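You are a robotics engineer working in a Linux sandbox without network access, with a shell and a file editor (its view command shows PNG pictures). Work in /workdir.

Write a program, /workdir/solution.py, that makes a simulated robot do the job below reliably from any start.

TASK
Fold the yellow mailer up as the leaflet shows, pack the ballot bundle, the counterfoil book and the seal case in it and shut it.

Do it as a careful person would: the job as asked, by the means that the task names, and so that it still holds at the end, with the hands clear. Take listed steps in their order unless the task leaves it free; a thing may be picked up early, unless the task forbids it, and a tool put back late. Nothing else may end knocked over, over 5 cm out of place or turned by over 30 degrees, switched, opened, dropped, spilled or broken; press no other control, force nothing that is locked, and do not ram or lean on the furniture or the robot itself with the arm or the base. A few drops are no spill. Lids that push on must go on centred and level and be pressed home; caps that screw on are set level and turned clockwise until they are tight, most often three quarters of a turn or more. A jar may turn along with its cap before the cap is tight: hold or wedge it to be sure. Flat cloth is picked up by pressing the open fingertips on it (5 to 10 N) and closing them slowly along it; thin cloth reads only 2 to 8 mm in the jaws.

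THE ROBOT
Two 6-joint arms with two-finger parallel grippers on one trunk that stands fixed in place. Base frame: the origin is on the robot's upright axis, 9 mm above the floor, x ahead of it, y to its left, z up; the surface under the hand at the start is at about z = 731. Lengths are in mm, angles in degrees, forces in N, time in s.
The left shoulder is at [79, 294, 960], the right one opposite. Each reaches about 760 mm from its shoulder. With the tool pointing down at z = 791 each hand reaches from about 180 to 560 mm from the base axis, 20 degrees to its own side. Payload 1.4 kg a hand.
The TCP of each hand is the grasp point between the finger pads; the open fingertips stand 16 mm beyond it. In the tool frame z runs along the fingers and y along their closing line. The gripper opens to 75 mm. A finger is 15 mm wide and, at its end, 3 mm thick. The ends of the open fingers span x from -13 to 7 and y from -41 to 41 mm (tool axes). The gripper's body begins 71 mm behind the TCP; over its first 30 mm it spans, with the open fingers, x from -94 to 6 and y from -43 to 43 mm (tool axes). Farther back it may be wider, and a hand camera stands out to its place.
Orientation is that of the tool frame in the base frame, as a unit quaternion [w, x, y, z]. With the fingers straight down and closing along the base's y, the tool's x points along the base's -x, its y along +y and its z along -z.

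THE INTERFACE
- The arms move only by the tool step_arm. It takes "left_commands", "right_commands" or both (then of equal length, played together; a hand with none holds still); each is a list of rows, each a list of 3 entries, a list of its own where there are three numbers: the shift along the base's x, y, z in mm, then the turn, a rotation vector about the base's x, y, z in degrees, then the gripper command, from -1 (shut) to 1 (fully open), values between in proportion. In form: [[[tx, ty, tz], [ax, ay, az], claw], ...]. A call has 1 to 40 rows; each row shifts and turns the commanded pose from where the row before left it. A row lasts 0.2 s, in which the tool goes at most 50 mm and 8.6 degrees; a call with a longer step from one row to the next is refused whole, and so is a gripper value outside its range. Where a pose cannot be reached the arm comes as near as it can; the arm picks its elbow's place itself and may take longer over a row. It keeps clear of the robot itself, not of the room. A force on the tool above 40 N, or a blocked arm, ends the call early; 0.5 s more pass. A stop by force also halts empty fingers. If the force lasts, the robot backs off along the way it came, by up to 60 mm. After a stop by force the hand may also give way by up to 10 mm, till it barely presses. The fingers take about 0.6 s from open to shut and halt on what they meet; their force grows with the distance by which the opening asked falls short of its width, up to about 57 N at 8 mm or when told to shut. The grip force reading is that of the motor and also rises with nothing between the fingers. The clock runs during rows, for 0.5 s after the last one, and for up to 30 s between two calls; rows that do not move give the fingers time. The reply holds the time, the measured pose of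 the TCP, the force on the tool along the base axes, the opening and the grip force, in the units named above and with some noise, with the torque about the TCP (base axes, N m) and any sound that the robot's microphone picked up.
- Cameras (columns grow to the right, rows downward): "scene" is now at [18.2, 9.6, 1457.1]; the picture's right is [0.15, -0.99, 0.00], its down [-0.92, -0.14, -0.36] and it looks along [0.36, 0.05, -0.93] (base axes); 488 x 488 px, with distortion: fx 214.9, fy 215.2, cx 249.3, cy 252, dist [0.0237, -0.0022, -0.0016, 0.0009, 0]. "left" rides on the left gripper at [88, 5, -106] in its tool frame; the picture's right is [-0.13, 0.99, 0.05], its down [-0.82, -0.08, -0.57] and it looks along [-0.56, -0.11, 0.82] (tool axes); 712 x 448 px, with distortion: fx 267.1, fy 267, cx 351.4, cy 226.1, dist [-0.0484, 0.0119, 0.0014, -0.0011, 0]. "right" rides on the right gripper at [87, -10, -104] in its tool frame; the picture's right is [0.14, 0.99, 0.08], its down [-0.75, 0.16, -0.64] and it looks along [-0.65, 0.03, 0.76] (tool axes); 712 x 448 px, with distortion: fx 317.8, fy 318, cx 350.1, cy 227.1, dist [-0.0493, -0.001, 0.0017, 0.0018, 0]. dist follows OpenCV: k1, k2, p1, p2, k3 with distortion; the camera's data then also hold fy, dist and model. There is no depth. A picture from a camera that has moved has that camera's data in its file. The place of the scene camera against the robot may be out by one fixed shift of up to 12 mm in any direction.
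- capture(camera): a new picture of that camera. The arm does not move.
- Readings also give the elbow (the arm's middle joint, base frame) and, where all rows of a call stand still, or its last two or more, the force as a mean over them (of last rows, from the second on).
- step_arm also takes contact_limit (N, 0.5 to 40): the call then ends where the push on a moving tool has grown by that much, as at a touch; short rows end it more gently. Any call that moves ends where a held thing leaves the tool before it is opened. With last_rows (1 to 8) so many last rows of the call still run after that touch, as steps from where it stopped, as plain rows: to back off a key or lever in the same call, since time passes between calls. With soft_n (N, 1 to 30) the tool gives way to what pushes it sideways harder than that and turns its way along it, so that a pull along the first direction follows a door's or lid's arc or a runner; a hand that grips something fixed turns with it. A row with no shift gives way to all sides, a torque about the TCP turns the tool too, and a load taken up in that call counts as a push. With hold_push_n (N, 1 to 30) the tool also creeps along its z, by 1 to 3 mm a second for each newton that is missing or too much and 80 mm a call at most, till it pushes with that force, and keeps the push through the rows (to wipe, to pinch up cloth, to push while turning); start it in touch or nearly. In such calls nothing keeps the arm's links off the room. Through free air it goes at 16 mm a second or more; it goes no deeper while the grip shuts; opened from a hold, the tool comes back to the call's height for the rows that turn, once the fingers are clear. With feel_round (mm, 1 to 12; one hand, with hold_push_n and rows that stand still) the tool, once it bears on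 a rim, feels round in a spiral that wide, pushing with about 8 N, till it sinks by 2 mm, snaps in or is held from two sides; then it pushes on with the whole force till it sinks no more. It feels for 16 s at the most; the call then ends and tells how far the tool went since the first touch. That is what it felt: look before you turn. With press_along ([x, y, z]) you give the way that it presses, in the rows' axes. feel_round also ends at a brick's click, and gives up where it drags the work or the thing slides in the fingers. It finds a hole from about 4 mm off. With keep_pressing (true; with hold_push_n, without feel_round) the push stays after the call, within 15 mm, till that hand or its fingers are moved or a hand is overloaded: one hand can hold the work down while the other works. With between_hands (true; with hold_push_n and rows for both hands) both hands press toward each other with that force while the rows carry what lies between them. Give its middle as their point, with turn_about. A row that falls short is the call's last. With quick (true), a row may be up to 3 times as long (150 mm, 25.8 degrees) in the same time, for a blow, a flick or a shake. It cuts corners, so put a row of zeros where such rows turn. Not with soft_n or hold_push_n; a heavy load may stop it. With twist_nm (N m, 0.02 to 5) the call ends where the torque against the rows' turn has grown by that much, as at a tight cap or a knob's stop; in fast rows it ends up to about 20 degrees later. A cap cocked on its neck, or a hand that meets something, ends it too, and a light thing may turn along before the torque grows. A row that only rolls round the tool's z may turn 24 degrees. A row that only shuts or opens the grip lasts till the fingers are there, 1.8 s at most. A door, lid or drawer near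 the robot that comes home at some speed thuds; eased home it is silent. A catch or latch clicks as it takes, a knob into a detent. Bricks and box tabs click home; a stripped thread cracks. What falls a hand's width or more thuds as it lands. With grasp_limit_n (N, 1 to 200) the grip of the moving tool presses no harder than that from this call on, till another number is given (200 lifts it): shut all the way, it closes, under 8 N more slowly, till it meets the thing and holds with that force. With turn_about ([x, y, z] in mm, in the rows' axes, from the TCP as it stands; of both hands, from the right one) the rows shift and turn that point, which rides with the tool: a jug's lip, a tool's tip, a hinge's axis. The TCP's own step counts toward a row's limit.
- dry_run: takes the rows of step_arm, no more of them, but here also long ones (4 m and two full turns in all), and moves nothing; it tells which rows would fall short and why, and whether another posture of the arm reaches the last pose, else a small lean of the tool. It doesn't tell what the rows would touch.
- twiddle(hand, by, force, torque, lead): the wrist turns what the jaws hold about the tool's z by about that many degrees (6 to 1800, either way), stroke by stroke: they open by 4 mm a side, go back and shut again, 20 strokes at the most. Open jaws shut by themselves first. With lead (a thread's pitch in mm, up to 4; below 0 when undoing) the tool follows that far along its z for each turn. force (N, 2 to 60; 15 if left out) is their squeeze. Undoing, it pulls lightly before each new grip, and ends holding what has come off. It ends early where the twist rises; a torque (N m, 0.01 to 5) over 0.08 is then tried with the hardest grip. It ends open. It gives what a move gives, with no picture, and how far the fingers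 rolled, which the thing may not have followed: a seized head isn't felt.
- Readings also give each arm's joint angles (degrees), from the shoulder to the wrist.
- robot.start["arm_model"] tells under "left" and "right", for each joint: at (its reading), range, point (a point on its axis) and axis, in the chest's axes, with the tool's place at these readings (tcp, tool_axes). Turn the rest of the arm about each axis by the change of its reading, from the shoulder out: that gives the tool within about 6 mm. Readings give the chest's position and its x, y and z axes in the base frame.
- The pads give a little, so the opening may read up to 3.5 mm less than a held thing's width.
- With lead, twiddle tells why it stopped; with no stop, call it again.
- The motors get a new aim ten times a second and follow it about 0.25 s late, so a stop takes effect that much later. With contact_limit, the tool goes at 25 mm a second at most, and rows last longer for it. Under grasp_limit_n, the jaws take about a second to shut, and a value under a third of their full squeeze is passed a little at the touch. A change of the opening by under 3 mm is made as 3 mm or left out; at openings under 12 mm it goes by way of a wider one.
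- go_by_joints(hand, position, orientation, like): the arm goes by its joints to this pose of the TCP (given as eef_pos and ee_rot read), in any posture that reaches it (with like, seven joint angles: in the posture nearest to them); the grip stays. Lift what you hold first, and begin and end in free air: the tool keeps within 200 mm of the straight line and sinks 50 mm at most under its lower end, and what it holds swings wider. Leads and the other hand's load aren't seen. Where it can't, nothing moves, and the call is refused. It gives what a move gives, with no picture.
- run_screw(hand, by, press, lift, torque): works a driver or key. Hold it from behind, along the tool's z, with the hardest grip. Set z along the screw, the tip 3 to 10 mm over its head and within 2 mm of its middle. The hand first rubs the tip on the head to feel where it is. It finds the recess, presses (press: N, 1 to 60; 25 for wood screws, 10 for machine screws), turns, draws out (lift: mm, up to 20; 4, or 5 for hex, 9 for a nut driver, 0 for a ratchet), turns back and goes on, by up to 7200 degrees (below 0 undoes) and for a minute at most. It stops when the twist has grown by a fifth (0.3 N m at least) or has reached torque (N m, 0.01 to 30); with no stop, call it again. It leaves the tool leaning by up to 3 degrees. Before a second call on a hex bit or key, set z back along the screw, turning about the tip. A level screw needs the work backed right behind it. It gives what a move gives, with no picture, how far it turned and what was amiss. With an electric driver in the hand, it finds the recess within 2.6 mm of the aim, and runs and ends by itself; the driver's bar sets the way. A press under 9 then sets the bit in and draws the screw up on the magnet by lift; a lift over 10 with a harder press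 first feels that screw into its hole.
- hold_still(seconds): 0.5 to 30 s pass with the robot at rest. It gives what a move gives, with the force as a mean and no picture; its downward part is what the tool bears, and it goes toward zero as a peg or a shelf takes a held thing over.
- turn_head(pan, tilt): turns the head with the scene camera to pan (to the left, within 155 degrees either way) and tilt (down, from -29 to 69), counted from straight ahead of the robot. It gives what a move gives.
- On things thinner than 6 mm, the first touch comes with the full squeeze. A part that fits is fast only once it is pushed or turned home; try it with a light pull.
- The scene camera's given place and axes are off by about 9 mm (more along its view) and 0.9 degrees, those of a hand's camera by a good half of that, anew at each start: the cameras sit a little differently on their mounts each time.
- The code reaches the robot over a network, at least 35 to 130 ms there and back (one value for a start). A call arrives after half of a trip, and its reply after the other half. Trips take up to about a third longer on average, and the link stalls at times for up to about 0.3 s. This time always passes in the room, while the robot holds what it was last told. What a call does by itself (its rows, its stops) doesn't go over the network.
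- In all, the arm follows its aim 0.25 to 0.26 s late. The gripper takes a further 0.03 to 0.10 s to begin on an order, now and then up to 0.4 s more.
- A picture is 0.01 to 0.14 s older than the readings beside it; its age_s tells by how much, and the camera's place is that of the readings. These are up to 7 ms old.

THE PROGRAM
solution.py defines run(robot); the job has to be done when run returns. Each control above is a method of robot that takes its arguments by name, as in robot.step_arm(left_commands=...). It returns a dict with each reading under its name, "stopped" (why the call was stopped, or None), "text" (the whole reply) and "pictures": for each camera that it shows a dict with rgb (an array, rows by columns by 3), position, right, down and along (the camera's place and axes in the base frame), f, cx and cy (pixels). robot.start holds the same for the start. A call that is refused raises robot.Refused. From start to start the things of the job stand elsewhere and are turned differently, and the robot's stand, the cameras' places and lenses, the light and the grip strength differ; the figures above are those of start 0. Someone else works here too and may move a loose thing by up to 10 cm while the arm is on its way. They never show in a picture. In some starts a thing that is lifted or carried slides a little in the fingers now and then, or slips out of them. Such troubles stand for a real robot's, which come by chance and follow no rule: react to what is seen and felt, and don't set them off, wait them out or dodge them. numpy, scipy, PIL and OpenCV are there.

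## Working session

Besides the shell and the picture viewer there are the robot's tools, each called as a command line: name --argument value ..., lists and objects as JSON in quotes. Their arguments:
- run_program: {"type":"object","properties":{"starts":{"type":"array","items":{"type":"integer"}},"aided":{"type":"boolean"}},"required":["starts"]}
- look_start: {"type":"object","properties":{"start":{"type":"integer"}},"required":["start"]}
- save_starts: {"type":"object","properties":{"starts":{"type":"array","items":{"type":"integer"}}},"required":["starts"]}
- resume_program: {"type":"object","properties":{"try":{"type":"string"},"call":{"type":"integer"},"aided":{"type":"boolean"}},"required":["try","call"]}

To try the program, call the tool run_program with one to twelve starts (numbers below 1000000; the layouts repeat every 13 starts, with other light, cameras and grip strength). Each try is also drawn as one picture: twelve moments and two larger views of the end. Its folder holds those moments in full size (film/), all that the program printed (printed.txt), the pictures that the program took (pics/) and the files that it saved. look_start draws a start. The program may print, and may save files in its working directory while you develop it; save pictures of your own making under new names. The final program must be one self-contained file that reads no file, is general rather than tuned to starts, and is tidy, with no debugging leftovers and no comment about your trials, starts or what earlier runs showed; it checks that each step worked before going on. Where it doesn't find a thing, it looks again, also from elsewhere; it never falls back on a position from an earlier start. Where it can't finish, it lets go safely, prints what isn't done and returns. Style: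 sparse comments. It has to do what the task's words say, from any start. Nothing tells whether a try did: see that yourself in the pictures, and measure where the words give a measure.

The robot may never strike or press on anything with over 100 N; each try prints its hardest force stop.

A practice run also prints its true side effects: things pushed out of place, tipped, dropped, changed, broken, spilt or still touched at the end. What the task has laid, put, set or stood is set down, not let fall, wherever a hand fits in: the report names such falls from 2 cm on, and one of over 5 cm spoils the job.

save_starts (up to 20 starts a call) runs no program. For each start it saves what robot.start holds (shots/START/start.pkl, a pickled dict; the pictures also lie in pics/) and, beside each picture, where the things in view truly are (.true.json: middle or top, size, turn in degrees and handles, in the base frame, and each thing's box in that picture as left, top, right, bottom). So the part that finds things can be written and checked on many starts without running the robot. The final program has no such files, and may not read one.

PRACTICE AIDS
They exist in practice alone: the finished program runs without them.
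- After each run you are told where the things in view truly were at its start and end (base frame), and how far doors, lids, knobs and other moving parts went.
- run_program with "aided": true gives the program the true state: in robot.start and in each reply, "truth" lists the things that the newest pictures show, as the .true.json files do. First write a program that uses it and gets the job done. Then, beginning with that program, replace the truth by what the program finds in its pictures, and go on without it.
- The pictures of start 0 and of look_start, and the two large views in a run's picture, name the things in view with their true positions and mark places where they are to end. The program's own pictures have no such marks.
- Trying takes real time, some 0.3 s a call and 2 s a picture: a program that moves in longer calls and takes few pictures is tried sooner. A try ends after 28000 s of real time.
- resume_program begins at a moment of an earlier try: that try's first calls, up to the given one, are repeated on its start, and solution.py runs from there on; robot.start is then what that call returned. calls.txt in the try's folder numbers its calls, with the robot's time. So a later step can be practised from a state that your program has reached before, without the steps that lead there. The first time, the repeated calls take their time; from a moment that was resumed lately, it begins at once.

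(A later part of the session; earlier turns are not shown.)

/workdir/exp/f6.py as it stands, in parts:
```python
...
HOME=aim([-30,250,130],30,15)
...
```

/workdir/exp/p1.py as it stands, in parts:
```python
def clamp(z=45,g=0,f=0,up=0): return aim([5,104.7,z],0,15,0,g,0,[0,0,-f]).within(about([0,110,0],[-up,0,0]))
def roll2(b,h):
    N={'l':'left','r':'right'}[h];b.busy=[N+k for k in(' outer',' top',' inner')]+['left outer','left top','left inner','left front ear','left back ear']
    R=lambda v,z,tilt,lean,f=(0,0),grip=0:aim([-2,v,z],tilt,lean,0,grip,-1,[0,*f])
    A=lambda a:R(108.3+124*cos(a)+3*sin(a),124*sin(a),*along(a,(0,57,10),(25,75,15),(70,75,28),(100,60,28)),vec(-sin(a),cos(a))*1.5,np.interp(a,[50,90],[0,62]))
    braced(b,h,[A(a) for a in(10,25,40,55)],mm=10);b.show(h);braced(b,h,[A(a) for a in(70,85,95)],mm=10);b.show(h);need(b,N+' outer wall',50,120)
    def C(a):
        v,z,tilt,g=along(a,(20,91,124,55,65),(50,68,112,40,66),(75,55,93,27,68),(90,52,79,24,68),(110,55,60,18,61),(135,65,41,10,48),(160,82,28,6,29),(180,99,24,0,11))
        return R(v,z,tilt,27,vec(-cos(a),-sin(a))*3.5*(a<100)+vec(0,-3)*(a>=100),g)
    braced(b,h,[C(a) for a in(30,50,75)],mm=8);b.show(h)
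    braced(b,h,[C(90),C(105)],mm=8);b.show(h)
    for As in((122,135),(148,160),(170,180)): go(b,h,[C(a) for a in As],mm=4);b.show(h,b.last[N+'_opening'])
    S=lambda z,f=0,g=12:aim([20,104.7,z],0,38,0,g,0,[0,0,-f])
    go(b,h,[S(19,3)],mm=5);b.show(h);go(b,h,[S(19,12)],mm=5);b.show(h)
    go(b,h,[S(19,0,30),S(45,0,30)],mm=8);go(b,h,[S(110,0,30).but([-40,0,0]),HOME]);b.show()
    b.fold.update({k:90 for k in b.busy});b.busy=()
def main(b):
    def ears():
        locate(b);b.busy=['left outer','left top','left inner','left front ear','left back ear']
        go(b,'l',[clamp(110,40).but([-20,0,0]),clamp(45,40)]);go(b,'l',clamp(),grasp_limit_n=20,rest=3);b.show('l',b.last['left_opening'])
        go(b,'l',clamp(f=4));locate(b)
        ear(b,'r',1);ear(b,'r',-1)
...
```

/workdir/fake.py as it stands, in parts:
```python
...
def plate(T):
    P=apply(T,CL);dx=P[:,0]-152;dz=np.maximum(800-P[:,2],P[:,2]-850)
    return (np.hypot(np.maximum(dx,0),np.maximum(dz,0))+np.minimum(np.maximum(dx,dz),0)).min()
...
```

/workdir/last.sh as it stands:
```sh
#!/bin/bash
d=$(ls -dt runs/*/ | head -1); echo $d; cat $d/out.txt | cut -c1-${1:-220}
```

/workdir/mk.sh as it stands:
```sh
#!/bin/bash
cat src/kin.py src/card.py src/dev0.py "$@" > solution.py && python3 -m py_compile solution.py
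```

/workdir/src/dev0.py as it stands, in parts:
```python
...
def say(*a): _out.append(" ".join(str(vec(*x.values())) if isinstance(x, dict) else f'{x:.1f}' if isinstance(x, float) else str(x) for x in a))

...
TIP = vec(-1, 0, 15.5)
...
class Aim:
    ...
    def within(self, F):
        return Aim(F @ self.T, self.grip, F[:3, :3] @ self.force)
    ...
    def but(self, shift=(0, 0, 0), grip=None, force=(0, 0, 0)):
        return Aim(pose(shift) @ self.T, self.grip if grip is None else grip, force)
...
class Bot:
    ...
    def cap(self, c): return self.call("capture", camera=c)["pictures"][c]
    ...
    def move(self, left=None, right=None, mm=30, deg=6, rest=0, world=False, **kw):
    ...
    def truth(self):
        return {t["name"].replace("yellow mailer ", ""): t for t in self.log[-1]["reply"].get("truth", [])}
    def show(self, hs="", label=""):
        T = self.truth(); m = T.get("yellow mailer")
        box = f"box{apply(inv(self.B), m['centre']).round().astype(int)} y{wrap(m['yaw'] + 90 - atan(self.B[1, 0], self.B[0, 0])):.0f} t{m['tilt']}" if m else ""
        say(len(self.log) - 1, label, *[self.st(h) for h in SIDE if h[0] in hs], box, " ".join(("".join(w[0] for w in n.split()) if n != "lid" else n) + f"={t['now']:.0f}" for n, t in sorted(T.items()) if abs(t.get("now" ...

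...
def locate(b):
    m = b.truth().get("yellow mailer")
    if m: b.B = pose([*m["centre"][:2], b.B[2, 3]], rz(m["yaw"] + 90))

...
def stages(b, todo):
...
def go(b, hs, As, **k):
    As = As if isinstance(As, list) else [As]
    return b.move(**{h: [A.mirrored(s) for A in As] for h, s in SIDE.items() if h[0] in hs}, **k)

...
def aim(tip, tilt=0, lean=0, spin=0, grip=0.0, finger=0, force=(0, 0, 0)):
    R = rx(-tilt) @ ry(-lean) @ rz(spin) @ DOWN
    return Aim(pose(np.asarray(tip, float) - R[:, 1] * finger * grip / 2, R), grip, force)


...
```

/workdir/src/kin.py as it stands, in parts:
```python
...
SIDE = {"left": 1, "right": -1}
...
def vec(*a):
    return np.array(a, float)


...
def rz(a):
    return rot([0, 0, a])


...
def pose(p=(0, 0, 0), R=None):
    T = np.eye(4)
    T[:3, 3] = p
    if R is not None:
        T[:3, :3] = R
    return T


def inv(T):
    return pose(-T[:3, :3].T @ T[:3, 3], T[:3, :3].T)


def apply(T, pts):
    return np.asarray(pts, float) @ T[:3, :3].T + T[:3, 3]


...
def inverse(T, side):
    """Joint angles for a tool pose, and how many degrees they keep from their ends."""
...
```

```bash
cd /workdir && ./last.sh
```

```text
runs/056_start0/
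-- 12
169 9.1 l[  2.9 107.3  39.8] e[-2.1  2.6 -5.2] F[ 1 -1  2] box[37  3  0] y-1 t0 bw=90 fw=88 lbe=90 lfe=90 liw=99 llw=16 low=90 lwt=81 rfe=-31
172  r[  19.2 -112.    24.1] e[-4.8 -1.  -7.9] F[ 1 -2  1] box[-4 -2  0] y-1 t0 fw=88 lbe=90 lfe=90 liw=99 low=90 lwt=81 rbe=91 rfe=-31
173  r[ 51.3 -67.2  27.4] e[ 3.4 -2.4 -4.6] F[-1 -1  1] box[-1 -2  0] y1 t0 bw=90 fw=88 lbe=90 lfe=90 liw=99 low=90 lwt=81 rbe=164 rlw=1
175  box[-1 -2  0] y1 t0 bw=90 fw=88 lbe=90 lfe=90 liw=99 llw=16 low=90 lwt=81 rlw=1
177  r[ -25.2 -113.3   24.7] e[-1.2 -2.3 -7.3] F[-2 -2  2] box[ 0 -2  0] y1 t0 fw=89 lbe=90 lfe=90 liw=99 low=90 lwt=81 rbe=87 rfe=93
178  r[-54.4 -70.3  25.8] e[-6.5 -5.6 -6.2] F[ 3 -1  0] box[ 0 -1  1] y0 t1 fw=89 lbe=90 lfe=90 liw=99 llw=16 low=90 lwt=81 rbe=87 rfe=169
180  box[-1 -1  0] y0 t0 bw=90 fw=89 lbe=90 lfe=90 liw=99 llw=16 low=90 lwt=81 rlw=1
181 == mark t=383 box[-1 -1  0] y0 t0 bw=90 fw=89 lbe=90 lfe=90 liw=99 llw=16 low=90 lwt=81 rlw=1
-- 13
182  l[ -2.2 114.1  39.9] e[-7.2  3.  -5.4] F[0 1 0] box[32  4 12] y0 t6 bw=90 fw=89 lbe=90 lfe=90 liw=99 llw=16 low=90 lwt=81 lid=1
185  r[ -27.4 -238.3   13. ] e[-2.4 -3.3 -7. ] F[ 1 -1 -2] box[33  6 12] y0 t6 bw=90 fw=89 lfe=90 liw=99 llw=16 low=90 lwt=81 rfe=90 row=1
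186  l[ -2.  107.   38.9] e[-7.   2.3 -6.1] F[-1  2  2] box[34  4  0] y0 t0 bw=90 fw=89 lfe=90 liw=99 llw=16 low=90 lwt=81 rfe=90 riw=5 row=10 rwt=5
187 == mark t=391 box[34  4  0] y0 t0 bw=90 fw=89 lfe=90 liw=99 llw=16 low=90 lwt=81 rfe=90 riw=5 row=10 rwt=5
-- 14
188  r[  -5.1 -183.8   92.3] e[-3.1 -0.9 -5.5] F[ 1  0 -3] box[36  4  0] y1 t0 fw=89 lfe=90 liw=99 llw=16 low=90 lwt=81 rbe=87 rfe=90 riw=7 row=50 rwt=8
189  r[  -2.8 -114.3   93.8] e[-0.8  0.5 -2.2] F[ 0 -1 -1] box[36  4  0] y1 t0 fw=89 lfe=90 liw=100 low=90 lwt=81 rbe=90 rfe=90 riw=6 rlw=1 row=90 rwt=7
190  r[ -5.  -86.2  67.5] e[ -3.   -0.9 -10.1] F[0 0 2] box[36  4  0] y0 t0 fw=89 lfe=90 liw=100 llw=16 low=90 lwt=81 rbe=90 rfe=90 riw=13 row=90 rwt=73
191  r[ -4.7 -84.2  45.3] e[-2.7 -0.4 -9. ] F[0 0 2] box[36  4  0] y0 t0 fw=89 lfe=90 liw=100 llw=16 low=90 lwt=81 rbe=90 rfe=90 riw=18 row=90 rwt=99
192 47.5 r[ -1.6 -84.7  30.9] e[ 0.4  3.9 -5.9] F[-2 -1  3] box[36  3  0] y0 t0 fw=89 lfe=90 liw=100 llw=16 low=90 lwt=81 rbe=90 rfe=90 riw=40 row=90 rwt=99
193 28.1 r[  2.3 -91.4  21.6] e[ 4.3  5.  -4.9] F[-1 -2  5] box[36  3  0] y0 t0 fw=88 lfe=90 liw=100 llw=16 low=90 lwt=81 rbe=90 rfe=90 riw=62 row=90 rwt=98
194 25.2 r[  2.3 -92.1  21.5] e[ 4.3 12.4 -2.5] F[-1 -1  8] box[36  3  0] y0 t0 fw=88 lfe=90 liw=100 llw=16 low=90 lwt=81 rbe=90 rfe=90 riw=64 row=89 rwt=98
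195  r[  8.8 -95.4  21.3] e[-11.2   9.3   2.3] F[-5 -1 22] box[36  3  0] y0 t0 fw=84 lfe=90 liw=100 llw=16 low=90 lwt=81 rbe=90 rfe=90 riw=78 row=89 rwt=88
198  r[  7.  -95.5  19.2] e[-13.    9.2   0.2] F[-5 -1 27] box[36  3  0] y1 t0 fw=84 lfe=90 liw=100 llw=16 low=90 lwt=81 rbe=90 rfe=90 riw=80 row=89 rwt=86
200  box[32  0  0] y-1 t0 bw=90 fw=88 lfe=90 liw=100 llw=16 low=90 lwt=81 lid=1 riw=45 row=50 rwt=57
201 == mark t=417 box[32  0  0] y-1 t0 bw=90 fw=88 lfe=90 liw=100 llw=16 low=90 lwt=81 lid=1 riw=45 row=50 rwt=57
wall 112
```

```bash
cd /workdir && python3 - <<'E'
s=open('exp/p1.py').read()
s=s.replace("aim([5,104.7,z],0,15,0","aim([-10,104.7,z],0,30,0").replace("go(b,'l',clamp(f=4));locate(b)","go(b,'l',clamp(f=4))").replace("As],mm=4);","As],mm=4,grasp_limit_n=200);")
open('exp/p1.py','w').write(s)
E
./mk.sh exp/f6.py exp/p1.py
```

```text
(no output)
```

resume_program --try "055_start0" --call 167 --aided true

```text
start 0: the program ran to its end; ended at 369 s after 12 calls; force stops 0; side effects: returns left side is still touched; returns left inner is still touched; picture: runs/057_start0/film.png
truly, at the start (base frame, mm): yellow mailer middle [376.0, -17.0, 733.0], turned -98.0 degrees; ballot bundle middle [529.0, 334.0, 739.0], turned 98.0 degrees; yellow mailer inside top [380.0, -18.0, 734.0], turned -98.0 degrees; counterfoil book middle [549.0, -268.0, 739.0], turned 46.0 degrees; seal case middle [283.0, 393.0, 739.0], turned 85.0 degrees; yellow mailer left inner wall middle [406.0, 205.0, 733.0], turned to 0.0 degrees (shut 90.0, open 0.0); yellow mailer left wall top middle [401.0, 166.0, 733.0], turned to 0.0 degrees (shut 90.0, open 0.0); yellow mailer left front ear middle [294.0, 130.0, 733.0], turned to -0.0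 degrees (shut 90.0, open 0.0); yellow mailer left outer wall middle [396.0, 126.0, 733.0], turned to 0.0 degrees (shut 90.0, open 0.0); yellow mailer left back ear middle [495.0, 103.0, 733.0], turned to 0.0 degrees (shut 90.0, open 0.0); yellow mailer front wall middle [275.0, -4.0, 733.0], turned to 0.0 degrees (shut 90.0, open 0.0); yellow mailer right inner wall middle [347.0, -240.0, 733.0], turned to 0.0 degrees (shut 90.0, open 0.0); yellow mailer right wall top middle [352.0, -201.0, 733.0], turned to 0.0 degrees (shut 90.0, open 0.0); yellow mailer back wall middle [479.0, -31.0, 733.0], turned to 0.0 degrees (shut 90.0, open 0.0); yellow mailer left lid wing middle [596.0, 79.0, 733.0], turned to 0.0 degrees (shut 90.0, open 0.0); yellow mailer right outer wall middle [357.0, -161.0, 733.0], turned to -0.0 degrees (shut 90.0, open 0.0)
truly, at the end (base frame, mm): yellow mailer middle [371.0, -2.0, 733.0], turned -99.0 degrees; ballot bundle middle [529.0, 334.0, 739.0], turned 98.0 degrees; yellow mailer inside top [375.0, -3.0, 734.0], turned -99.0 degrees; counterfoil book middle [549.0, -268.0, 739.0], turned 46.0 degrees; seal case middle [283.0, 393.0, 739.0], turned 85.0 degrees; yellow mailer left front ear middle [349.0, 107.0, 769.0], turned to 89.8 degrees (shut 90.0, open 0.0); yellow mailer left inner wall middle [386.0, 98.0, 771.0], turned to 98.8 degrees (shut 90.0, open 0.0); yellow mailer left outer wall middle [387.0, 105.0, 770.0], turned to 90.1 degrees (shut 90.0, open 0.0); yellow mailer left wall top middle [387.0, 101.0, 806.0], turned to 81.6 degrees (shut 90.0, open 0.0); yellow mailer right front ear middle [269.0, -119.0, 767.0], turned to -31.1 degrees (shut 90.0, open 0.0); yellow mailer front wall middle [304.0, 8.0, 769.0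], turned to 88.1 degrees (shut 90.0, open 0.0); yellow mailer left lid wing middle [444.0, 111.0, 871.0], turned to 18.7 degrees (shut 90.0, open 0.0); yellow mailer right inner wall middle [337.0, -224.0, 733.0], turned to 0.1 degrees (shut 90.0, open 0.0); yellow mailer back wall middle [436.0, -12.0, 769.0], turned to 90.5 degrees (shut 90.0, open 0.0); yellow mailer right wall top middle [343.0, -185.0, 733.0], turned to -0.1 degrees (shut 90.0, open 0.0); yellow mailer right outer wall middle [349.0, -146.0, 733.0], turned to 0.0 degrees (shut 90.0, open 0.0)
truly, parts that move: yellow mailer left inner wall turns from 90 (shut) to 0 (open) degrees: 0 at the start, 0 to 98.8 on the way, 98.8 at the end; yellow mailer left wall top turns from 90 (shut) to 0 (open) degrees: 0 at the start, 0 to 81.6 on the way, 81.6 at the end; yellow mailer left front ear turns from 90 (shut) to 0 (open) degrees: -0 at the start, -0 to 89.9 on the way, 89.8 at the end; yellow mailer left outer wall turns from 90 (shut) to 0 (open) degrees: 0 at the start, 0 to 90.3 on the way, 90.1 at the end; yellow mailer left back ear turns from 90 (shut) to 0 (open) degrees: 0 at the start, 0 to 89.9 on the way, 89.8 at the end; yellow mailer front wall turns from 90 (shut) to 0 (open) degrees: 0 at the start, 0 to 88.1 on the way, 88.1 at the end; yellow mailer right inner wall turns from 90 (shut) to 0 (open) degrees: 0 at the start, 0 to 0.1 on the way, 0.1 at the end; yellow mailer right wall top turns from 90 (shut) to 0 (open) degrees: 0 at the start, -0.1 to 0 on the way, -0.1 at the end
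```

```bash
cd /workdir && ./last.sh
```

```text
runs/057_start0/
-- 12
169 9.1 l[-14.8 106.4  39.6] e[-4.8  1.7 -5.4] F[0 0 2] box[0 1 0] y-1 t0 bw=90 fw=88 lbe=90 lfe=90 liw=99 llw=19 low=90 lwt=82 rlw=1
172  r[  19.7 -112.    23.1] e[-4.3 -1.  -8.9] F[ 1 -2  1] box[-3  1  0] y-2 t0 lbe=90 lfe=90 liw=99 low=90 lwt=82 rbe=88 rfe=-31 rlw=1
173  r[ 51.7 -65.9  27.8] e[ 3.7 -1.2 -4.2] F[-1  0  1] box[-2  1  0] y-2 t0 bw=90 fw=88 lbe=90 lfe=90 liw=99 llw=19 low=90 lwt=82 rbe=172 rlw=1
175  box[-2  1  0] y-2 t0 bw=90 fw=88 lbe=90 lfe=90 liw=99 llw=19 low=90 lwt=82
  >> 176  ["right hand out of reach, approached as far as the arm can: row 15 (row 15: the arm would meet the robot's body; short by 27.0 mm and 1.0 degrees)"]
179 HALT l[-15.2 106.2  38.8] e[-5.2  1.5 -6.2] F[-1  1  5] r[-117.4 -208.6   71.5] e[0. 0. 0.] F[1 0 3] box[-2  1  0] y-2 t0 bw=90 fw=88 lfe=90 liw=99 llw=19 low=90 lwt=82 rfe=-31
wall 39
```

```bash
cd /workdir && python3 - <<'E'
s=open('exp/p1.py').read()
s=s.replace("go(b,'l',clamp(f=4))","b.B=pose([410,0,b.B[2,3]]);go(b,'l',clamp(),mm=8,deg=3);go(b,'l',clamp(f=4))")
open('exp/p1.py','w').write(s)
E
./mk.sh exp/f6.py exp/p1.py
```

```text
(no output)
```

resume_program --try "055_start0" --call 167 --aided true

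```text
start 0: the program ran to its end; ended at 417 s after 36 calls; force stops 0; side effects: returns left side is still touched; returns left inner is still touched; picture: runs/058_start0/film.png
truly, at the start (base frame, mm): yellow mailer middle [376.0, -17.0, 733.0], turned -98.0 degrees; ballot bundle middle [529.0, 334.0, 739.0], turned 98.0 degrees; yellow mailer inside top [380.0, -18.0, 734.0], turned -98.0 degrees; counterfoil book middle [549.0, -268.0, 739.0], turned 46.0 degrees; seal case middle [283.0, 393.0, 739.0], turned 85.0 degrees; yellow mailer left inner wall middle [406.0, 205.0, 733.0], turned to 0.0 degrees (shut 90.0, open 0.0); yellow mailer left wall top middle [401.0, 166.0, 733.0], turned to 0.0 degrees (shut 90.0, open 0.0); yellow mailer left front ear middle [294.0, 130.0, 733.0], turned to -0.0 degrees (shut 90.0, open 0.0); yellow mailer left outer wall middle [396.0, 126.0, 733.0], turned to 0.0 degrees (shut 90.0, open 0.0); yellow mailer left back ear middle [495.0, 103.0, 733.0], turned to 0.0 degrees (shut 90.0, open 0.0); yellow mailer front wall middle [275.0, -4.0, 733.0], turned to 0.0 degrees (shut 90.0, open 0.0); yellow mailer right inner wall middle [347.0, -240.0, 733.0], turned to 0.0 degrees (shut 90.0, open 0.0); yellow mailer right wall top middle [352.0, -201.0, 733.0], turned to 0.0 degrees (shut 90.0, open 0.0); yellow mailer back wall middle [479.0, -31.0, 733.0], turned to 0.0 degrees (shut 90.0, open 0.0); yellow mailer left lid wing middle [596.0, 79.0, 733.0], turned to 0.0 degrees (shut 90.0, open 0.0); yellow mailer right outer wall middle [357.0, -161.0, 733.0], turned to -0.0 degrees (shut 90.0, open 0.0)
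truly, at the end (base frame, mm): yellow mailer middle [416.0, 6.0, 733.0], turned -88.0 degrees; ballot bundle middle [529.0, 334.0, 739.0], turned 98.0 degrees; yellow mailer inside top [420.0, 6.0, 734.0], turned -88.0 degrees; counterfoil book middle [549.0, -268.0, 739.0], turned 46.0 degrees; seal case middle [283.0, 393.0, 739.0], turned 85.0 degrees; yellow mailer left front ear middle [375.0, 109.0, 769.0], turned to 90.0 degrees (shut 90.0, open 0.0); yellow mailer left inner wall middle [412.0, 108.0, 771.0], turned to 99.0 degrees (shut 90.0, open 0.0); yellow mailer left outer wall middle [412.0, 114.0, 770.0], turned to 90.3 degrees (shut 90.0, open 0.0); yellow mailer left wall top middle [412.0, 110.0, 806.0], turned to 81.3 degrees (shut 90.0, open 0.0); yellow mailer left back ear middle [448.0, 112.0, 768.0], turned to 90.0 degrees (shut 90.0, open 0.0); yellow mailer front wall middle [349.0, 3.0, 769.0], turned to 88.8 degrees (shut 90.0, open 0.0); yellow mailer left lid wing middle [467.0, 131.0, 871.0], turned to 18.7 degrees (shut 90.0, open 0.0); yellow mailer back wall middle [482.0, 9.0, 769.0], turned to 90.5 degrees (shut 90.0, open 0.0); yellow mailer lid middle [481.0, 9.0, 871.0], turned to 0.4 degrees (shut 90.0, open 0.0); yellow mailer right wall top middle [420.0, -99.0, 807.0], turned to 70.1 degrees (shut 90.0, open 0.0); yellow mailer right lid wing middle [485.0, -116.0, 871.0], turned to 1.4 degrees (shut 90.0, open 0.0)
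truly, parts that move: yellow mailer left inner wall turns from 90 (shut) to 0 (open) degrees: 0 at the start, 0 to 99 on the way, 99 at the end; yellow mailer left wall top turns from 90 (shut) to 0 (open) degrees: 0 at the start, 0 to 81.6 on the way, 81.3 at the end; yellow mailer left front ear turns from 90 (shut) to 0 (open) degrees: -0 at the start, -0 to 90 on the way, 90 at the end; yellow mailer left outer wall turns from 90 (shut) to 0 (open) degrees: 0 at the start, 0 to 90.3 on the way, 90.3 at the end; yellow mailer left back ear turns from 90 (shut) to 0 (open) degrees: 0 at the start, 0 to 90 on the way, 90 at the end; yellow mailer front wall turns from 90 (shut) to 0 (open) degrees: 0 at the start, 0 to 88.8 on the way, 88.8 at the end; yellow mailer right inner wall turns from 90 (shut) to 0 (open) degrees: 0 at the start, 0 to 106.2 on the way, 105.8 at the end; yellow mailer right wall top turns from 90 (shut) to 0 (open) degrees: 0 at the start, -0.1 to 99.4 on the way, 70.1 at the end
```

```bash
cd /workdir && ./last.sh
```

```text
runs/058_start0/
-- 12
169 9.1 l[-14.8 106.4  39.6] e[-4.8  1.7 -5.4] F[0 0 2] box[0 1 0] y-1 t0 bw=90 fw=88 lbe=90 lfe=90 liw=99 llw=19 low=90 lwt=82 rlw=1
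173  r[  19.7 -111.7   25.7] e[-4.3 -0.7 -6.3] F[ 2 -2 -2] box[-3  0  0] y-2 t0 lbe=90 lfe=90 liw=99 low=90 lwt=82 rbe=90 rfe=-31 rlw=1
174  r[ 49.7 -68.4  27.1] e[ 1.8 -3.6 -4.9] F[ 0 -1  2] box[-1 -1  0] y-1 t0 bw=90 fw=88 lbe=90 lfe=90 liw=99 llw=19 low=90 lwt=82 rbe=164 rlw=1
176  box[-1 -1  0] y-1 t0 bw=90 fw=88 lbe=90 lfe=90 liw=99 llw=19 low=90 lwt=82
178  r[ -26.3 -112.5   25. ] e[-2.3 -1.5 -7. ] F[-1 -1  1] box[1 0 0] y0 t0 fw=89 lbe=90 lfe=90 liw=99 low=90 lwt=82 rbe=88 rfe=91
179  r[-59.  -66.3  25.5] e[-11.   -1.5  -6.5] F[ 1 -1 -1] box[-1  0  0] y-1 t0 fw=89 lbe=90 lfe=90 liw=99 llw=19 low=90 lwt=82 rbe=88 rfe=172
181  box[-1  0  0] y-1 t0 bw=90 fw=89 lbe=90 lfe=90 liw=99 llw=19 low=90 lwt=82 rlw=1
182 == mark t=384 box[-1  0  0] y-1 t0 bw=90 fw=89 lbe=90 lfe=90 liw=99 llw=19 low=90 lwt=82 rlw=1
-- 13
183  l[-18.3 115.7  39.6] e[-8.3  4.7 -5.7] F[-1  1  3] box[-5  6 12] y-1 t6 bw=90 fw=89 lbe=90 lfe=90 liw=99 llw=19 low=90 lwt=81
186  r[ -28.2 -238.9   13.1] e[-3.2 -3.9 -6.9] F[ 0 -3 -1] box[-5  6 12] y-1 t6 bw=90 fw=89 lfe=90 liw=99 llw=19 low=90 lwt=81 rfe=93 row=1
187  l[-18.  108.6  38.7] e[-8.   3.9 -6.3] F[-3  2  4] box[-3  5  0] y-1 t0 bw=90 fw=89 lfe=90 liw=99 llw=19 low=90 lwt=81 rfe=93 riw=5 row=10 rwt=5
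188 == mark t=392 box[-3  5  0] y-1 t0 bw=90 fw=89 lfe=90 liw=99 llw=19 low=90 lwt=81 rfe=93 riw=5 row=10 rwt=5
-- 14
189  r[  -5.1 -182.6   93.3] e[-3.1  0.3 -4.6] F[ 2 -1 -2] box[-2  4  0] y-1 t0 fw=89 lfe=90 liw=99 llw=19 low=90 lwt=81 rfe=93 riw=7 rlw=1 row=51 rwt=8
190  r[  -5.1 -114.1   92.3] e[-3.1  0.7 -3.7] F[ 1 -1 -2] box[-2  4  0] y-1 t0 fw=89 lfe=90 liw=99 low=90 lwt=81 rbe=90 rfe=93 riw=6 rlw=1 row=90 rwt=7
191  r[ -4.2 -85.9  67.1] e[ -2.2  -0.6 -10.4] F[-1 -1  3] box[-2  4  0] y-1 t0 fw=89 lfe=90 liw=99 low=90 lwt=81 rbe=90 rfe=93 riw=13 rlw=1 row=90 rwt=73
192  r[ -5.1 -83.4  46.8] e[-3.1  0.4 -7.5] F[-1 -1  2] box[-2  4  0] y-1 t0 fw=89 lfe=90 liw=99 low=90 lwt=81 rbe=90 rfe=93 riw=15 rlw=1 row=90 rwt=99
193 48.5 r[ -5.4 -85.9  29.1] e[-3.4  2.8 -7.7] F[-2 -1  3] box[-2  4  0] y-1 t0 fw=89 lfe=90 liw=99 llw=19 low=90 lwt=81 rbe=90 rfe=92 riw=42 row=90 rwt=99
194 28.8 r[ -6.1 -91.8  19.2] e[-4.1  4.6 -7.3] F[-1  0  3] box[-2  3  0] y-1 t0 fw=89 lfe=90 liw=99 llw=19 low=90 lwt=81 rbe=90 rfe=92 riw=62 row=90 rwt=99
195 24.7 r[ -6.5 -91.7  19.5] e[-4.5 12.8 -4.5] F[-2 -4  6] box[-2  4  0] y-1 t0 fw=89 lfe=90 liw=99 llw=19 low=90 lwt=81 rbe=90 rfe=90 riw=67 row=89 rwt=96
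196  r[  7.7 -96.5  19.8] e[-12.3   8.2   0.8] F[-7 -1 18] box[6 7 0] y2 t0 fw=89 lfe=90 liw=99 llw=19 low=90 lwt=81 rbe=90 rfe=90 riw=102 row=90 rwt=72
200  r[  6.1 -96.8  13.7] e[-13.9   7.9  -5.3] F[-5 -1 20] box[6 7 0] y2 t0 fw=89 lfe=90 liw=99 llw=19 low=90 lwt=81 rbe=90 rfe=90 riw=106 row=90 rwt=70
202  box[6 6 0] y2 t0 bw=90 fw=89 lfe=90 liw=99 llw=19 low=90 lwt=81 rfe=90 rlw=1 rwt=70
203 == mark t=417 box[6 6 0] y2 t0 bw=90 fw=89 lfe=90 liw=99 llw=19 low=90 lwt=81 rfe=90 rlw=1 rwt=70
wall 122
```

```bash
cd /workdir && python3 - <<'E'
s=open('exp/p1.py').read()
a=s.index("    for As in((122");z=s.index("    go(b,h,[S(19,0,30)")
s=s[:a]+'''    for As in((122,135),(148,160),(170,180)): go(b,h,[C(a) for a in As],mm=4,grasp_limit_n=200);b.show(h,(b.last[N+'_opening'],b.last[N+'_finger_force']))
    S=lambda z,f=0,g=12,t=0:aim([8,104.7,z],t,33,0,g,0,[0,0,-f])
    for t in (5,0): go(b,h,[S(22,0,3,t)],deg=2);b.show(h,(b.last[N+'_opening'],b.last[N+'_finger_force']))
    go(b,h,[S(22,0,15)],rest=2);b.show(h);go(b,h,[S(14,2,15)],mm=5);b.show(h);go(b,h,[S(14,12,15)],mm=5);b.show(h)
'''+s[z:]
s=s.replace("(110,55,60,18,61),(135,65,41,10,48),(160,82,28,6,29),(180,99,24,0,11)","(110,55,60,16,61),(135,65,41,4,50),(160,82,28,-5,33),(180,100,24,-2,9)").replace("return R(v,z,tilt,27,","return R(v,z,tilt,np.interp(a,[100,160],[27,33]),").replace("aim([-2,v,z],tilt","aim([8,v,z],tilt").replace("vec(0,-3)*(a>=100)","vec(0,-1.5)*(a>=100)")
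open('exp/p1.py','w').write(s)
E
./mk.sh exp/f6.py exp/p1.py
```

```text
(no output)
```

resume_program --try "058_start0" --call 188 --aided true

```text
start 0: the program ran to its end; ended at 420 s after 18 calls; force stops 0; side effects: returns left side is still touched; returns left inner is still touched; picture: runs/059_start0/film.png
truly, at the start (base frame, mm): yellow mailer middle [376.0, -17.0, 733.0], turned -98.0 degrees; ballot bundle middle [529.0, 334.0, 739.0], turned 98.0 degrees; yellow mailer inside top [380.0, -18.0, 734.0], turned -98.0 degrees; counterfoil book middle [549.0, -268.0, 739.0], turned 46.0 degrees; seal case middle [283.0, 393.0, 739.0], turned 85.0 degrees; yellow mailer left inner wall middle [406.0, 205.0, 733.0], turned to 0.0 degrees (shut 90.0, open 0.0); yellow mailer left wall top middle [401.0, 166.0, 733.0], turned to 0.0 degrees (shut 90.0, open 0.0); yellow mailer left front ear middle [294.0, 130.0, 733.0], turned to -0.0 degrees (shut 90.0, open 0.0); yellow mailer left outer wall middle [396.0, 126.0, 733.0], turned to 0.0 degrees (shut 90.0, open 0.0); yellow mailer left back ear middle [495.0, 103.0, 733.0], turned to 0.0 degrees (shut 90.0, open 0.0); yellow mailer front wall middle [275.0, -4.0, 733.0], turned to 0.0 degrees (shut 90.0, open 0.0); yellow mailer right inner wall middle [347.0, -240.0, 733.0], turned to 0.0 degrees (shut 90.0, open 0.0); yellow mailer right wall top middle [352.0, -201.0, 733.0], turned to 0.0 degrees (shut 90.0, open 0.0); yellow mailer back wall middle [479.0, -31.0, 733.0], turned to 0.0 degrees (shut 90.0, open 0.0); yellow mailer left lid wing middle [596.0, 79.0, 733.0], turned to 0.0 degrees (shut 90.0, open 0.0); yellow mailer right outer wall middle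 [357.0, -161.0, 733.0], turned to -0.0 degrees (shut 90.0, open 0.0)
truly, at the end (base frame, mm): yellow mailer middle [411.0, 1.0, 733.0], turned -90.0 degrees; ballot bundle middle [529.0, 334.0, 739.0], turned 98.0 degrees; yellow mailer inside top [415.0, 1.0, 734.0], turned -90.0 degrees; counterfoil book middle [549.0, -268.0, 739.0], turned 46.0 degrees; seal case middle [283.0, 393.0, 739.0], turned 85.0 degrees; yellow mailer left front ear middle [374.0, 107.0, 769.0], turned to 89.9 degrees (shut 90.0, open 0.0); yellow mailer left inner wall middle [411.0, 103.0, 771.0], turned to 99.1 degrees (shut 90.0, open 0.0); yellow mailer left outer wall middle [411.0, 110.0, 770.0], turned to 90.3 degrees (shut 90.0, open 0.0); yellow mailer left wall top middle [411.0, 106.0, 806.0], turned to 81.2 degrees (shut 90.0, open 0.0); yellow mailer left back ear middle [447.0, 106.0, 768.0], turned to 89.9 degrees (shut 90.0, open 0.0); yellow mailer front wall middle [344.0, 2.0, 769.0], turned to 88.8 degrees (shut 90.0, open 0.0); yellow mailer left lid wing middle [467.0, 124.0, 871.0], turned to 18.7 degrees (shut 90.0, open 0.0); yellow mailer back wall middle [477.0, 1.0, 769.0], turned to 90.5 degrees (shut 90.0, open 0.0); yellow mailer lid middle [476.0, 1.0, 871.0], turned to 0.4 degrees (shut 90.0, open 0.0); yellow mailer right lid wing middle [474.0, -123.0, 871.0], turned to 1.4 degrees (shut 90.0, open 0.0); yellow mailer right wall top middle [410.0, -104.0, 807.0], turned to 69.4 degrees (shut 90.0, open 0.0)
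truly, parts that move: yellow mailer left inner wall turns from 90 (shut) to 0 (open) degrees: 0 at the start, 0 to 99.1 on the way, 99.1 at the end; yellow mailer left wall top turns from 90 (shut) to 0 (open) degrees: 0 at the start, 0 to 81.6 on the way, 81.2 at the end; yellow mailer left front ear turns from 90 (shut) to 0 (open) degrees: -0 at the start, -0 to 90 on the way, 89.9 at the end; yellow mailer left outer wall turns from 90 (shut) to 0 (open) degrees: 0 at the start, 0 to 90.3 on the way, 90.3 at the end; yellow mailer left back ear turns from 90 (shut) to 0 (open) degrees: 0 at the start, 0 to 90 on the way, 89.9 at the end; yellow mailer front wall turns from 90 (shut) to 0 (open) degrees: 0 at the start, 0 to 88.8 on the way, 88.8 at the end; yellow mailer right inner wall turns from 90 (shut) to 0 (open) degrees: 0 at the start, 0 to 111.7 on the way, 109.4 at the end; yellow mailer right wall top turns from 90 (shut) to 0 (open) degrees: 0 at the start, -0.1 to 98.9 on the way, 69.4 at the end
```

```bash
cd /workdir && ./last.sh | sed 's/fw=89 lfe=90 liw=99//; s/low=90 lwt=81//'
```

```text
runs/059_start0/
-- 14
189  r[   4.7 -182.8   92.9] e[-3.3  0.1 -4.9] F[ 1 -2  0] box[-1  4  0] y0 t0 fw=89 lbe=90 lfe=90 liw=99  rbe=88 riw=7 rlw=1 row=51 rwt=8
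190  r[   4.9 -114.4   92.2] e[-3.1  0.4 -3.9] F[-1 -1 -1] box[-1  4  0] y0 t0 lbe=90 lfe=90 liw=99  rbe=90 rfe=93 riw=6 rlw=1 row=90 rwt=7
191  r[  5.8 -86.4  67.5] e[ -2.2  -1.1 -10. ] F[ 0 -1  2] box[-1  4  0] y0 t0 lbe=90 lfe=90 liw=99  rbe=90 rfe=93 riw=13 rlw=1 row=90 rwt=72
192  r[  5.6 -82.   49.6] e[-2.4  2.1 -5.5] F[-1  0  1] box[-1  4  0] y0 t0 lbe=90 lfe=90 liw=99  rbe=90 rfe=93 riw=12 rlw=1 row=90 rwt=99
193 (50.4, 0.7) r[  8.1 -84.9  34.2] e[ 0.1  5.  -5.1] F[-1  0  3] box[-1  4  0] y0 t0 fw=89 lbe=90 lfe=90 liw=99  rbe=90 rfe=93 riw=39 row=90 rwt=99
194 (33.6, 0.9) r[  7.4 -91.6  22.4] e[-0.6  6.9 -7.1] F[-2 -2  2] box[-1  3  0] y0 t0 fw=89 lbe=90 lfe=90 liw=99  rbe=90 rfe=92 riw=60 row=90 rwt=99
195 (9.1, 10.5) r[  10.2 -100.4   23.7] e[ 2.2  4.1 -0.4] F[0 2 0] box[0 5 0] y0 t0 fw=89 lbe=90 lfe=90 liw=99  rbe=90 rfe=90 riw=111 row=90 rwt=69
196 (9.4, 36.4) r[  10.4 -103.2   24.2] e[2.4 1.5 2.2] F[1 5 3] box[1 2 0] y0 t0 fw=89 lbe=90 lfe=90 liw=99  rbe=90 rfe=90 riw=112 row=90 rwt=68
197 (8.6, 33.4) r[   9.9 -103.2   23.1] e[1.9 1.5 1.1] F[-5 -2  8] box[1 1 0] y0 t0 fw=89 lbe=90 lfe=90 liw=99  rbe=90 rfe=90 riw=109 row=90 rwt=72
198  r[  10.  -102.8   23.8] e[2.  1.9 1.8] F[0 0 1] box[1 1 0] y0 t0 fw=89 lbe=90 lfe=90 liw=99  rbe=90 rfe=90 riw=110 row=90 rwt=69
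199  r[   6.3 -104.4   12.9] e[-1.7  0.3 -1.1] F[-2 -1 11] box[1 1 0] y0 t0 fw=89 lbe=90 lfe=90 liw=99  rbe=90 rfe=90 riw=109 row=90 rwt=70
203  r[   3.4 -103.8   10.7] e[-4.6  0.9 -3.3] F[-1 -1 18] box[1 1 0] y0 t0 fw=89 lbe=90 lfe=90 liw=99  rbe=90 rfe=90 riw=109 row=90 rwt=70
205  box[1 1 0] y0 t0 bw=90 fw=89 lbe=90 lfe=90 liw=99 llw=19  rlw=1 rwt=69
206 == mark t=420 box[1 1 0] y0 t0 bw=90 fw=89 lbe=90 lfe=90 liw=99 llw=19  rlw=1 rwt=69
wall 48
```

```bash
cd /workdir && cp exp/p1.py exp/f7.py && cat > exp/p1.py <<'E'
def main(b):
    def seat():
        h='r';N='right'
        S=lambda z,f=0,g=12,t=0:aim([8,104.7,z],t,33,0,g,0,[0,0,-f])
        st=lambda:b.show(h,(b.last[N+'_opening'],b.last[N+'_finger_force']))
        go(b,h,[S(110,0,30).but([-40,0,0]),S(45,0,30)]);go(b,h,[S(16,0,20)],mm=5);st()
        go(b,h,[S(16,7,20)],mm=5);st()
        go(b,h,[S(16,7,7)],rest=3);st()
        go(b,h,[S(16,12,7)],rest=1);st()
        go(b,h,[S(16,12,20)],rest=3);st()
        go(b,h,[S(19,0,30),S(45,0,30)],mm=8);go(b,h,[S(110,0,30).but([-40,0,0]),HOME]);b.show()
        go(b,'l',[clamp(),clamp(g=40),clamp(110,40).but([-20,0,0]),HOME])
    stages(b,[lambda:0]*15+[seat])
E
./mk.sh exp/f6.py exp/f7.py exp/p1.py
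```

```text
(no output)
```

resume_program --try "059_start0" --call 206 --aided true

```text
start 0: the program ran to its end; ended at 441 s after 11 calls; force stops 0; side effects: none; picture: runs/060_start0/film.png
truly, at the start (base frame, mm): yellow mailer middle [376.0, -17.0, 733.0], turned -98.0 degrees; ballot bundle middle [529.0, 334.0, 739.0], turned 98.0 degrees; yellow mailer inside top [380.0, -18.0, 734.0], turned -98.0 degrees; counterfoil book middle [549.0, -268.0, 739.0], turned 46.0 degrees; seal case middle [283.0, 393.0, 739.0], turned 85.0 degrees; yellow mailer left inner wall middle [406.0, 205.0, 733.0], turned to 0.0 degrees (shut 90.0, open 0.0); yellow mailer left wall top middle [401.0, 166.0, 733.0], turned to 0.0 degrees (shut 90.0, open 0.0); yellow mailer left front ear middle [294.0, 130.0, 733.0], turned to -0.0 degrees (shut 90.0, open 0.0); yellow mailer left outer wall middle [396.0, 126.0, 733.0], turned to 0.0 degrees (shut 90.0, open 0.0); yellow mailer left back ear middle [495.0, 103.0, 733.0], turned to 0.0 degrees (shut 90.0, open 0.0); yellow mailer front wall middle [275.0, -4.0, 733.0], turned to 0.0 degrees (shut 90.0, open 0.0); yellow mailer right inner wall middle [347.0, -240.0, 733.0], turned to 0.0 degrees (shut 90.0, open 0.0); yellow mailer right wall top middle [352.0, -201.0, 733.0], turned to 0.0 degrees (shut 90.0, open 0.0); yellow mailer back wall middle [479.0, -31.0, 733.0], turned to 0.0 degrees (shut 90.0, open 0.0); yellow mailer left lid wing middle [596.0, 79.0, 733.0], turned to 0.0 degrees (shut 90.0, open 0.0); yellow mailer right outer wall middle [357.0, -161.0, 733.0], turned to -0.0 degrees (shut 90.0, open 0.0)
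truly, at the end (base frame, mm): yellow mailer middle [411.0, 0.0, 733.0], turned -90.0 degrees; ballot bundle middle [529.0, 334.0, 739.0], turned 98.0 degrees; yellow mailer inside top [415.0, 0.0, 734.0], turned -90.0 degrees; counterfoil book middle [549.0, -268.0, 739.0], turned 46.0 degrees; seal case middle [283.0, 393.0, 739.0], turned 85.0 degrees; yellow mailer left lid wing middle [467.0, 123.0, 871.0], turned to 18.7 degrees (shut 90.0, open 0.0); yellow mailer right lid wing middle [474.0, -124.0, 871.0], turned to 1.4 degrees (shut 90.0, open 0.0); yellow mailer right wall top middle [410.0, -105.0, 806.0], turned to 86.7 degrees (shut 90.0, open 0.0); yellow mailer left wall top middle [411.0, 106.0, 806.0], turned to 80.7 degrees (shut 90.0, open 0.0); yellow mailer right front ear middle [373.0, -104.0, 768.0], turned to 89.6 degrees (shut 90.0, open 0.0); yellow mailer right outer wall middle [410.0, -108.0, 770.0], turned to 89.6 degrees (shut 90.0, open 0.0); yellow mailer left front ear middle [374.0, 106.0, 768.0], turned to 89.6 degrees (shut 90.0, open 0.0); yellow mailer right inner wall middle [410.0, -101.0, 770.0], turned to 92.7 degrees (shut 90.0, open 0.0); yellow mailer left outer wall middle [411.0, 109.0, 770.0], turned to 89.7 degrees (shut 90.0, open 0.0); yellow mailer left inner wall middle [411.0, 102.0, 771.0], turned to 98.7 degrees (shut 90.0, open 0.0); yellow mailer right back ear middle [446.0, -105.0, 768.0], turned to 89.6 degrees (shut 90.0, open 0.0)
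truly, parts that move: yellow mailer left inner wall turns from 90 (shut) to 0 (open) degrees: 0 at the start, 0 to 99.1 on the way, 98.7 at the end; yellow mailer left wall top turns from 90 (shut) to 0 (open) degrees: 0 at the start, 0 to 81.3 on the way, 80.7 at the end; yellow mailer left front ear turns from 90 (shut) to 0 (open) degrees: -0 at the start, -0 to 90 on the way, 89.6 at the end; yellow mailer left outer wall turns from 90 (shut) to 0 (open) degrees: 0 at the start, 0 to 90.3 on the way, 89.7 at the end; yellow mailer left back ear turns from 90 (shut) to 0 (open) degrees: 0 at the start, 0 to 0 on the way, 0 at the end; yellow mailer front wall turns from 90 (shut) to 0 (open) degrees: 0 at the start, 0 to 89.1 on the way, 89.1 at the end; yellow mailer right inner wall turns from 90 (shut) to 0 (open) degrees: 0 at the start, 0 to 111.7 on the way, 92.7 at the end; yellow mailer right wall top turns from 90 (shut) to 0 (open) degrees: 0 at the start, 0 to 98.9 on the way, 86.7 at the end
```

```bash
cd /workdir && ./last.sh | sed 's/fw=89 lfe=90 liw=99//; s/low=90 lwt=81//'
```

```text
runs/060_start0/
-- 15
208 (21.6, 0.5) r[   3.6 -107.7   12.9] e[-4.4 -3.  -3.1] F[-2 -2  7] box[1 1 0] y0 t0  llw=19  rbe=90 rfe=90 riw=109 row=90 rwt=70
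209 (21.6, 0.5) r[   1.8 -106.7   11.2] e[-6.2 -2.  -4.8] F[-1 -2 14] box[1 1 0] y0 t0  llw=19  rbe=90 rfe=90 riw=109 row=90 rwt=70
  >> 210  ['heard: click, click']
210 (9.1, 12.2) r[   1.3 -103.7   10. ] e[-6.7  1.  -6. ] F[-2  0 12] box[1 1 0] y0 t0  llw=19  rbe=90 rfe=90 riw=100 row=90 rwt=80
212 (9.1, 12.5) r[   0.6 -103.8    9.1] e[-7.4  0.9 -6.9] F[-1  0 16] box[1 1 0] y0 t0  llw=19  rbe=90 rfe=90 riw=100 row=90 rwt=80
213 (19.9, 0.0) r[  0.  -99.5   8.2] e[-8.   5.2 -7.8] F[ 0  1 16] box[1 1 0] y0 t0  llw=19  rbe=90 rfe=90 riw=93 row=90 rwt=87
215  box[1 1 0] y0 t0 bw=90  llw=19  rfe=90 rlw=1 rwt=87
217 == mark t=441 box[1 0 0] y0 t0 lfe=90 liw=99 llw=19  rbe=90 rfe=90 riw=93 rlw=1 row=90 rwt=87
wall 28
```

```bash
cd /workdir && cat > tmp/g1.py <<'E'
exec(open('tmp/opt.py').read())
import json
for n in range(13):
    T=json.load(open(sorted(__import__('glob').glob(f'shots/{n}/pics/*scene*.true.json'))[0]))
    T=T if isinstance(T,list) else T.get('things',T)
    out=[]
    for t in T:
        if t['name'] in('ballot bundle','counterfoil book','seal case'):
            c=vec(*t['centre']);side=1 if c[1]>0 else -1
            def m(psi,l,ti):
                A=aim([-5,0,-4],ti,l).within(pose(c,rz(psi)))
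                return min(min(inverse(pose([0,0,z])@A.T@pose(-TIP),side)[1],plate(A.T@pose(-TIP))) for z in(0,40))
            d=max((m(p,30,ti)-abs(ti)*.01,ti) for p in(t['yaw'],t['yaw']+180) for ti in(-8,0,8))
            d0=max(m(p,30,0) for p in(t['yaw'],t['yaw']+180))
            a=max((min(m(p,l,ti),15)-abs(ti)*.1-abs(l)*.01,l,ti) for p in(t['yaw'],t['yaw']+180) for ti in(-8,0,8) for l in range(-30,61,10))
            out.append(f"{t['name'][:4]} r{np.hypot(c[0]-60,abs(c[1])-300):.0f} direct {d0:.0f}/{d[0]:.0f} any {a[0]:.0f}{a[1:]}")
    print(n,' | '.join(out))
E
python3 tmp/g1.py
```

```text
0 ball r470 direct 24/24 any 15(0, 0) | coun r490 direct 63/72 any 15(10, 0) | seal r242 direct 25/33 any 15(0, 0)
1 ball r545 direct 55/63 any 15(20, 0) | coun r599 direct 10/31 any 15(40, 0) | seal r455 direct 67/67 any 15(0, 0)
2 ball r559 direct 5/38 any 15(-30, 0) | coun r412 direct 53/57 any 15(0, 0) | seal r440 direct 30/30 any 15(0, 0)
3 ball r309 direct 31/36 any 15(0, 0) | coun r306 direct 33/40 any 15(0, 0) | seal r528 direct 68/69 any 15(20, 0)
4 ball r260 direct -16/-14 any 15(0, 0) | coun r407 direct 35/35 any 15(0, 0) | seal r359 direct 30/30 any 15(0, 0)
5 ball r445 direct 62/63 any 15(0, 0) | coun r623 direct -59/-25 any 1(60, -8) | seal r335 direct 33/33 any 15(0, 0)
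6 ball r403 direct 61/61 any 15(0, 0) | coun r177 direct -23/-21 any 15(0, 0) | seal r351 direct 22/22 any 15(0, 0)
7 ball r314 direct 27/27 any 15(0, 0) | coun r301 direct 8/15 any 15(0, 0) | seal r427 direct 48/49 any 15(0, 0)
8 ball r320 direct 28/29 any 15(0, 0) | coun r387 direct 32/32 any 15(0, 0) | seal r593 direct 35/36 any 15(30, 0)
9 ball r443 direct 27/27 any 15(0, 0) | coun r424 direct 56/60 any 15(0, 0) | seal r551 direct 25/52 any 15(30, 0)
10 ball r520 direct 66/70 any 15(10, 0) | coun r376 direct 44/47 any 15(0, 0) | seal r383 direct 53/53 any 15(0, 0)
11 ball r490 direct 71/73 any 15(10, 0) | coun r309 direct 30/36 any 15(0, 0) | seal r314 direct 27/27 any 15(0, 0)
12 ball r468 direct 60/69 any 15(0, 0) | coun r467 direct 55/61 any 15(0, 0) | seal r420 direct 56/59 any 15(0, 0)
```

```bash
cd /workdir && cat >> exp/f7.py <<'E'
ITEMS={'ballot bundle':([529,334],98,54),'counterfoil book':([549,-268],46,46),'seal case':([283,393],85,48)}
def pack(b,name,v):
    c,yaw,w=ITEMS[name];H='left' if c[1]>0 else 'right';s=SIDE[H];h=H[0]
    G=lambda z,g:aim([-3,0,z],0,30,0,g)
    F=max((pose([*c,b.B[2,3]-1.5],rz(yaw+k)) for k in(0,180)),key=lambda F:min(inverse(F@G(z,0).T@pose(-TIP),s)[1] for z in(4,60)))
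    mv=lambda As,F,**k:b.move(**{H:[A.within(F) for A in As]},world=True,**k)
    mv([G(130,75),G(40,75)],F);b.cap(H);mv([G(5,75)],F,mm=8);b.show(h)
    mv([G(5,0)],F,rest=5,grasp_limit_n=15);b.show(h,(b.last[H+'_opening'],b.last[H+'_finger_force']))
    mv([G(130,0)],F,mm=20)
    P=b.B@pose([4,v,1.5]);mv([G(130,0).but([-25,60*s,0]),G(105,0).but([-10,0,0]),G(60,0)],P,mm=20);mv([G(6,0)],P,mm=8);b.show(h)
    mv([G(6,w+8)],P,rest=3);mv([G(30,w+8)],P,mm=8);mv([G(110,w+8).but([-20,0,0])],P);b.cap(H);go(b,h,HOME)
    t=b.truth().get(name);say(name,t and (apply(inv(b.B),t['centre']),t['yaw']))
def spread(b,h):
    G=lambda z,g:aim([4,0,z],0,30,0,g)
    go(b,h,[G(120,0).but([-25,0,0]),G(60,0)]);go(b,h,[G(7,0)],mm=8);go(b,h,[G(7,g) for g in range(15,66,5)],rest=1);go(b,h,[G(7,50),G(60,50),G(120,0).but([-25,0,0]),HOME])
E
cat > exp/p1.py <<'E'
def main(b):
    def items():
        locate(b);pack(b,'counterfoil book',-38);pack(b,'seal case',38);spread(b,'l');pack(b,'ballot bundle',0)
    stages(b,[lambda:0]*16+[items])
E
./mk.sh exp/f6.py exp/f7.py exp/p1.py
```

```text
(no output)
```

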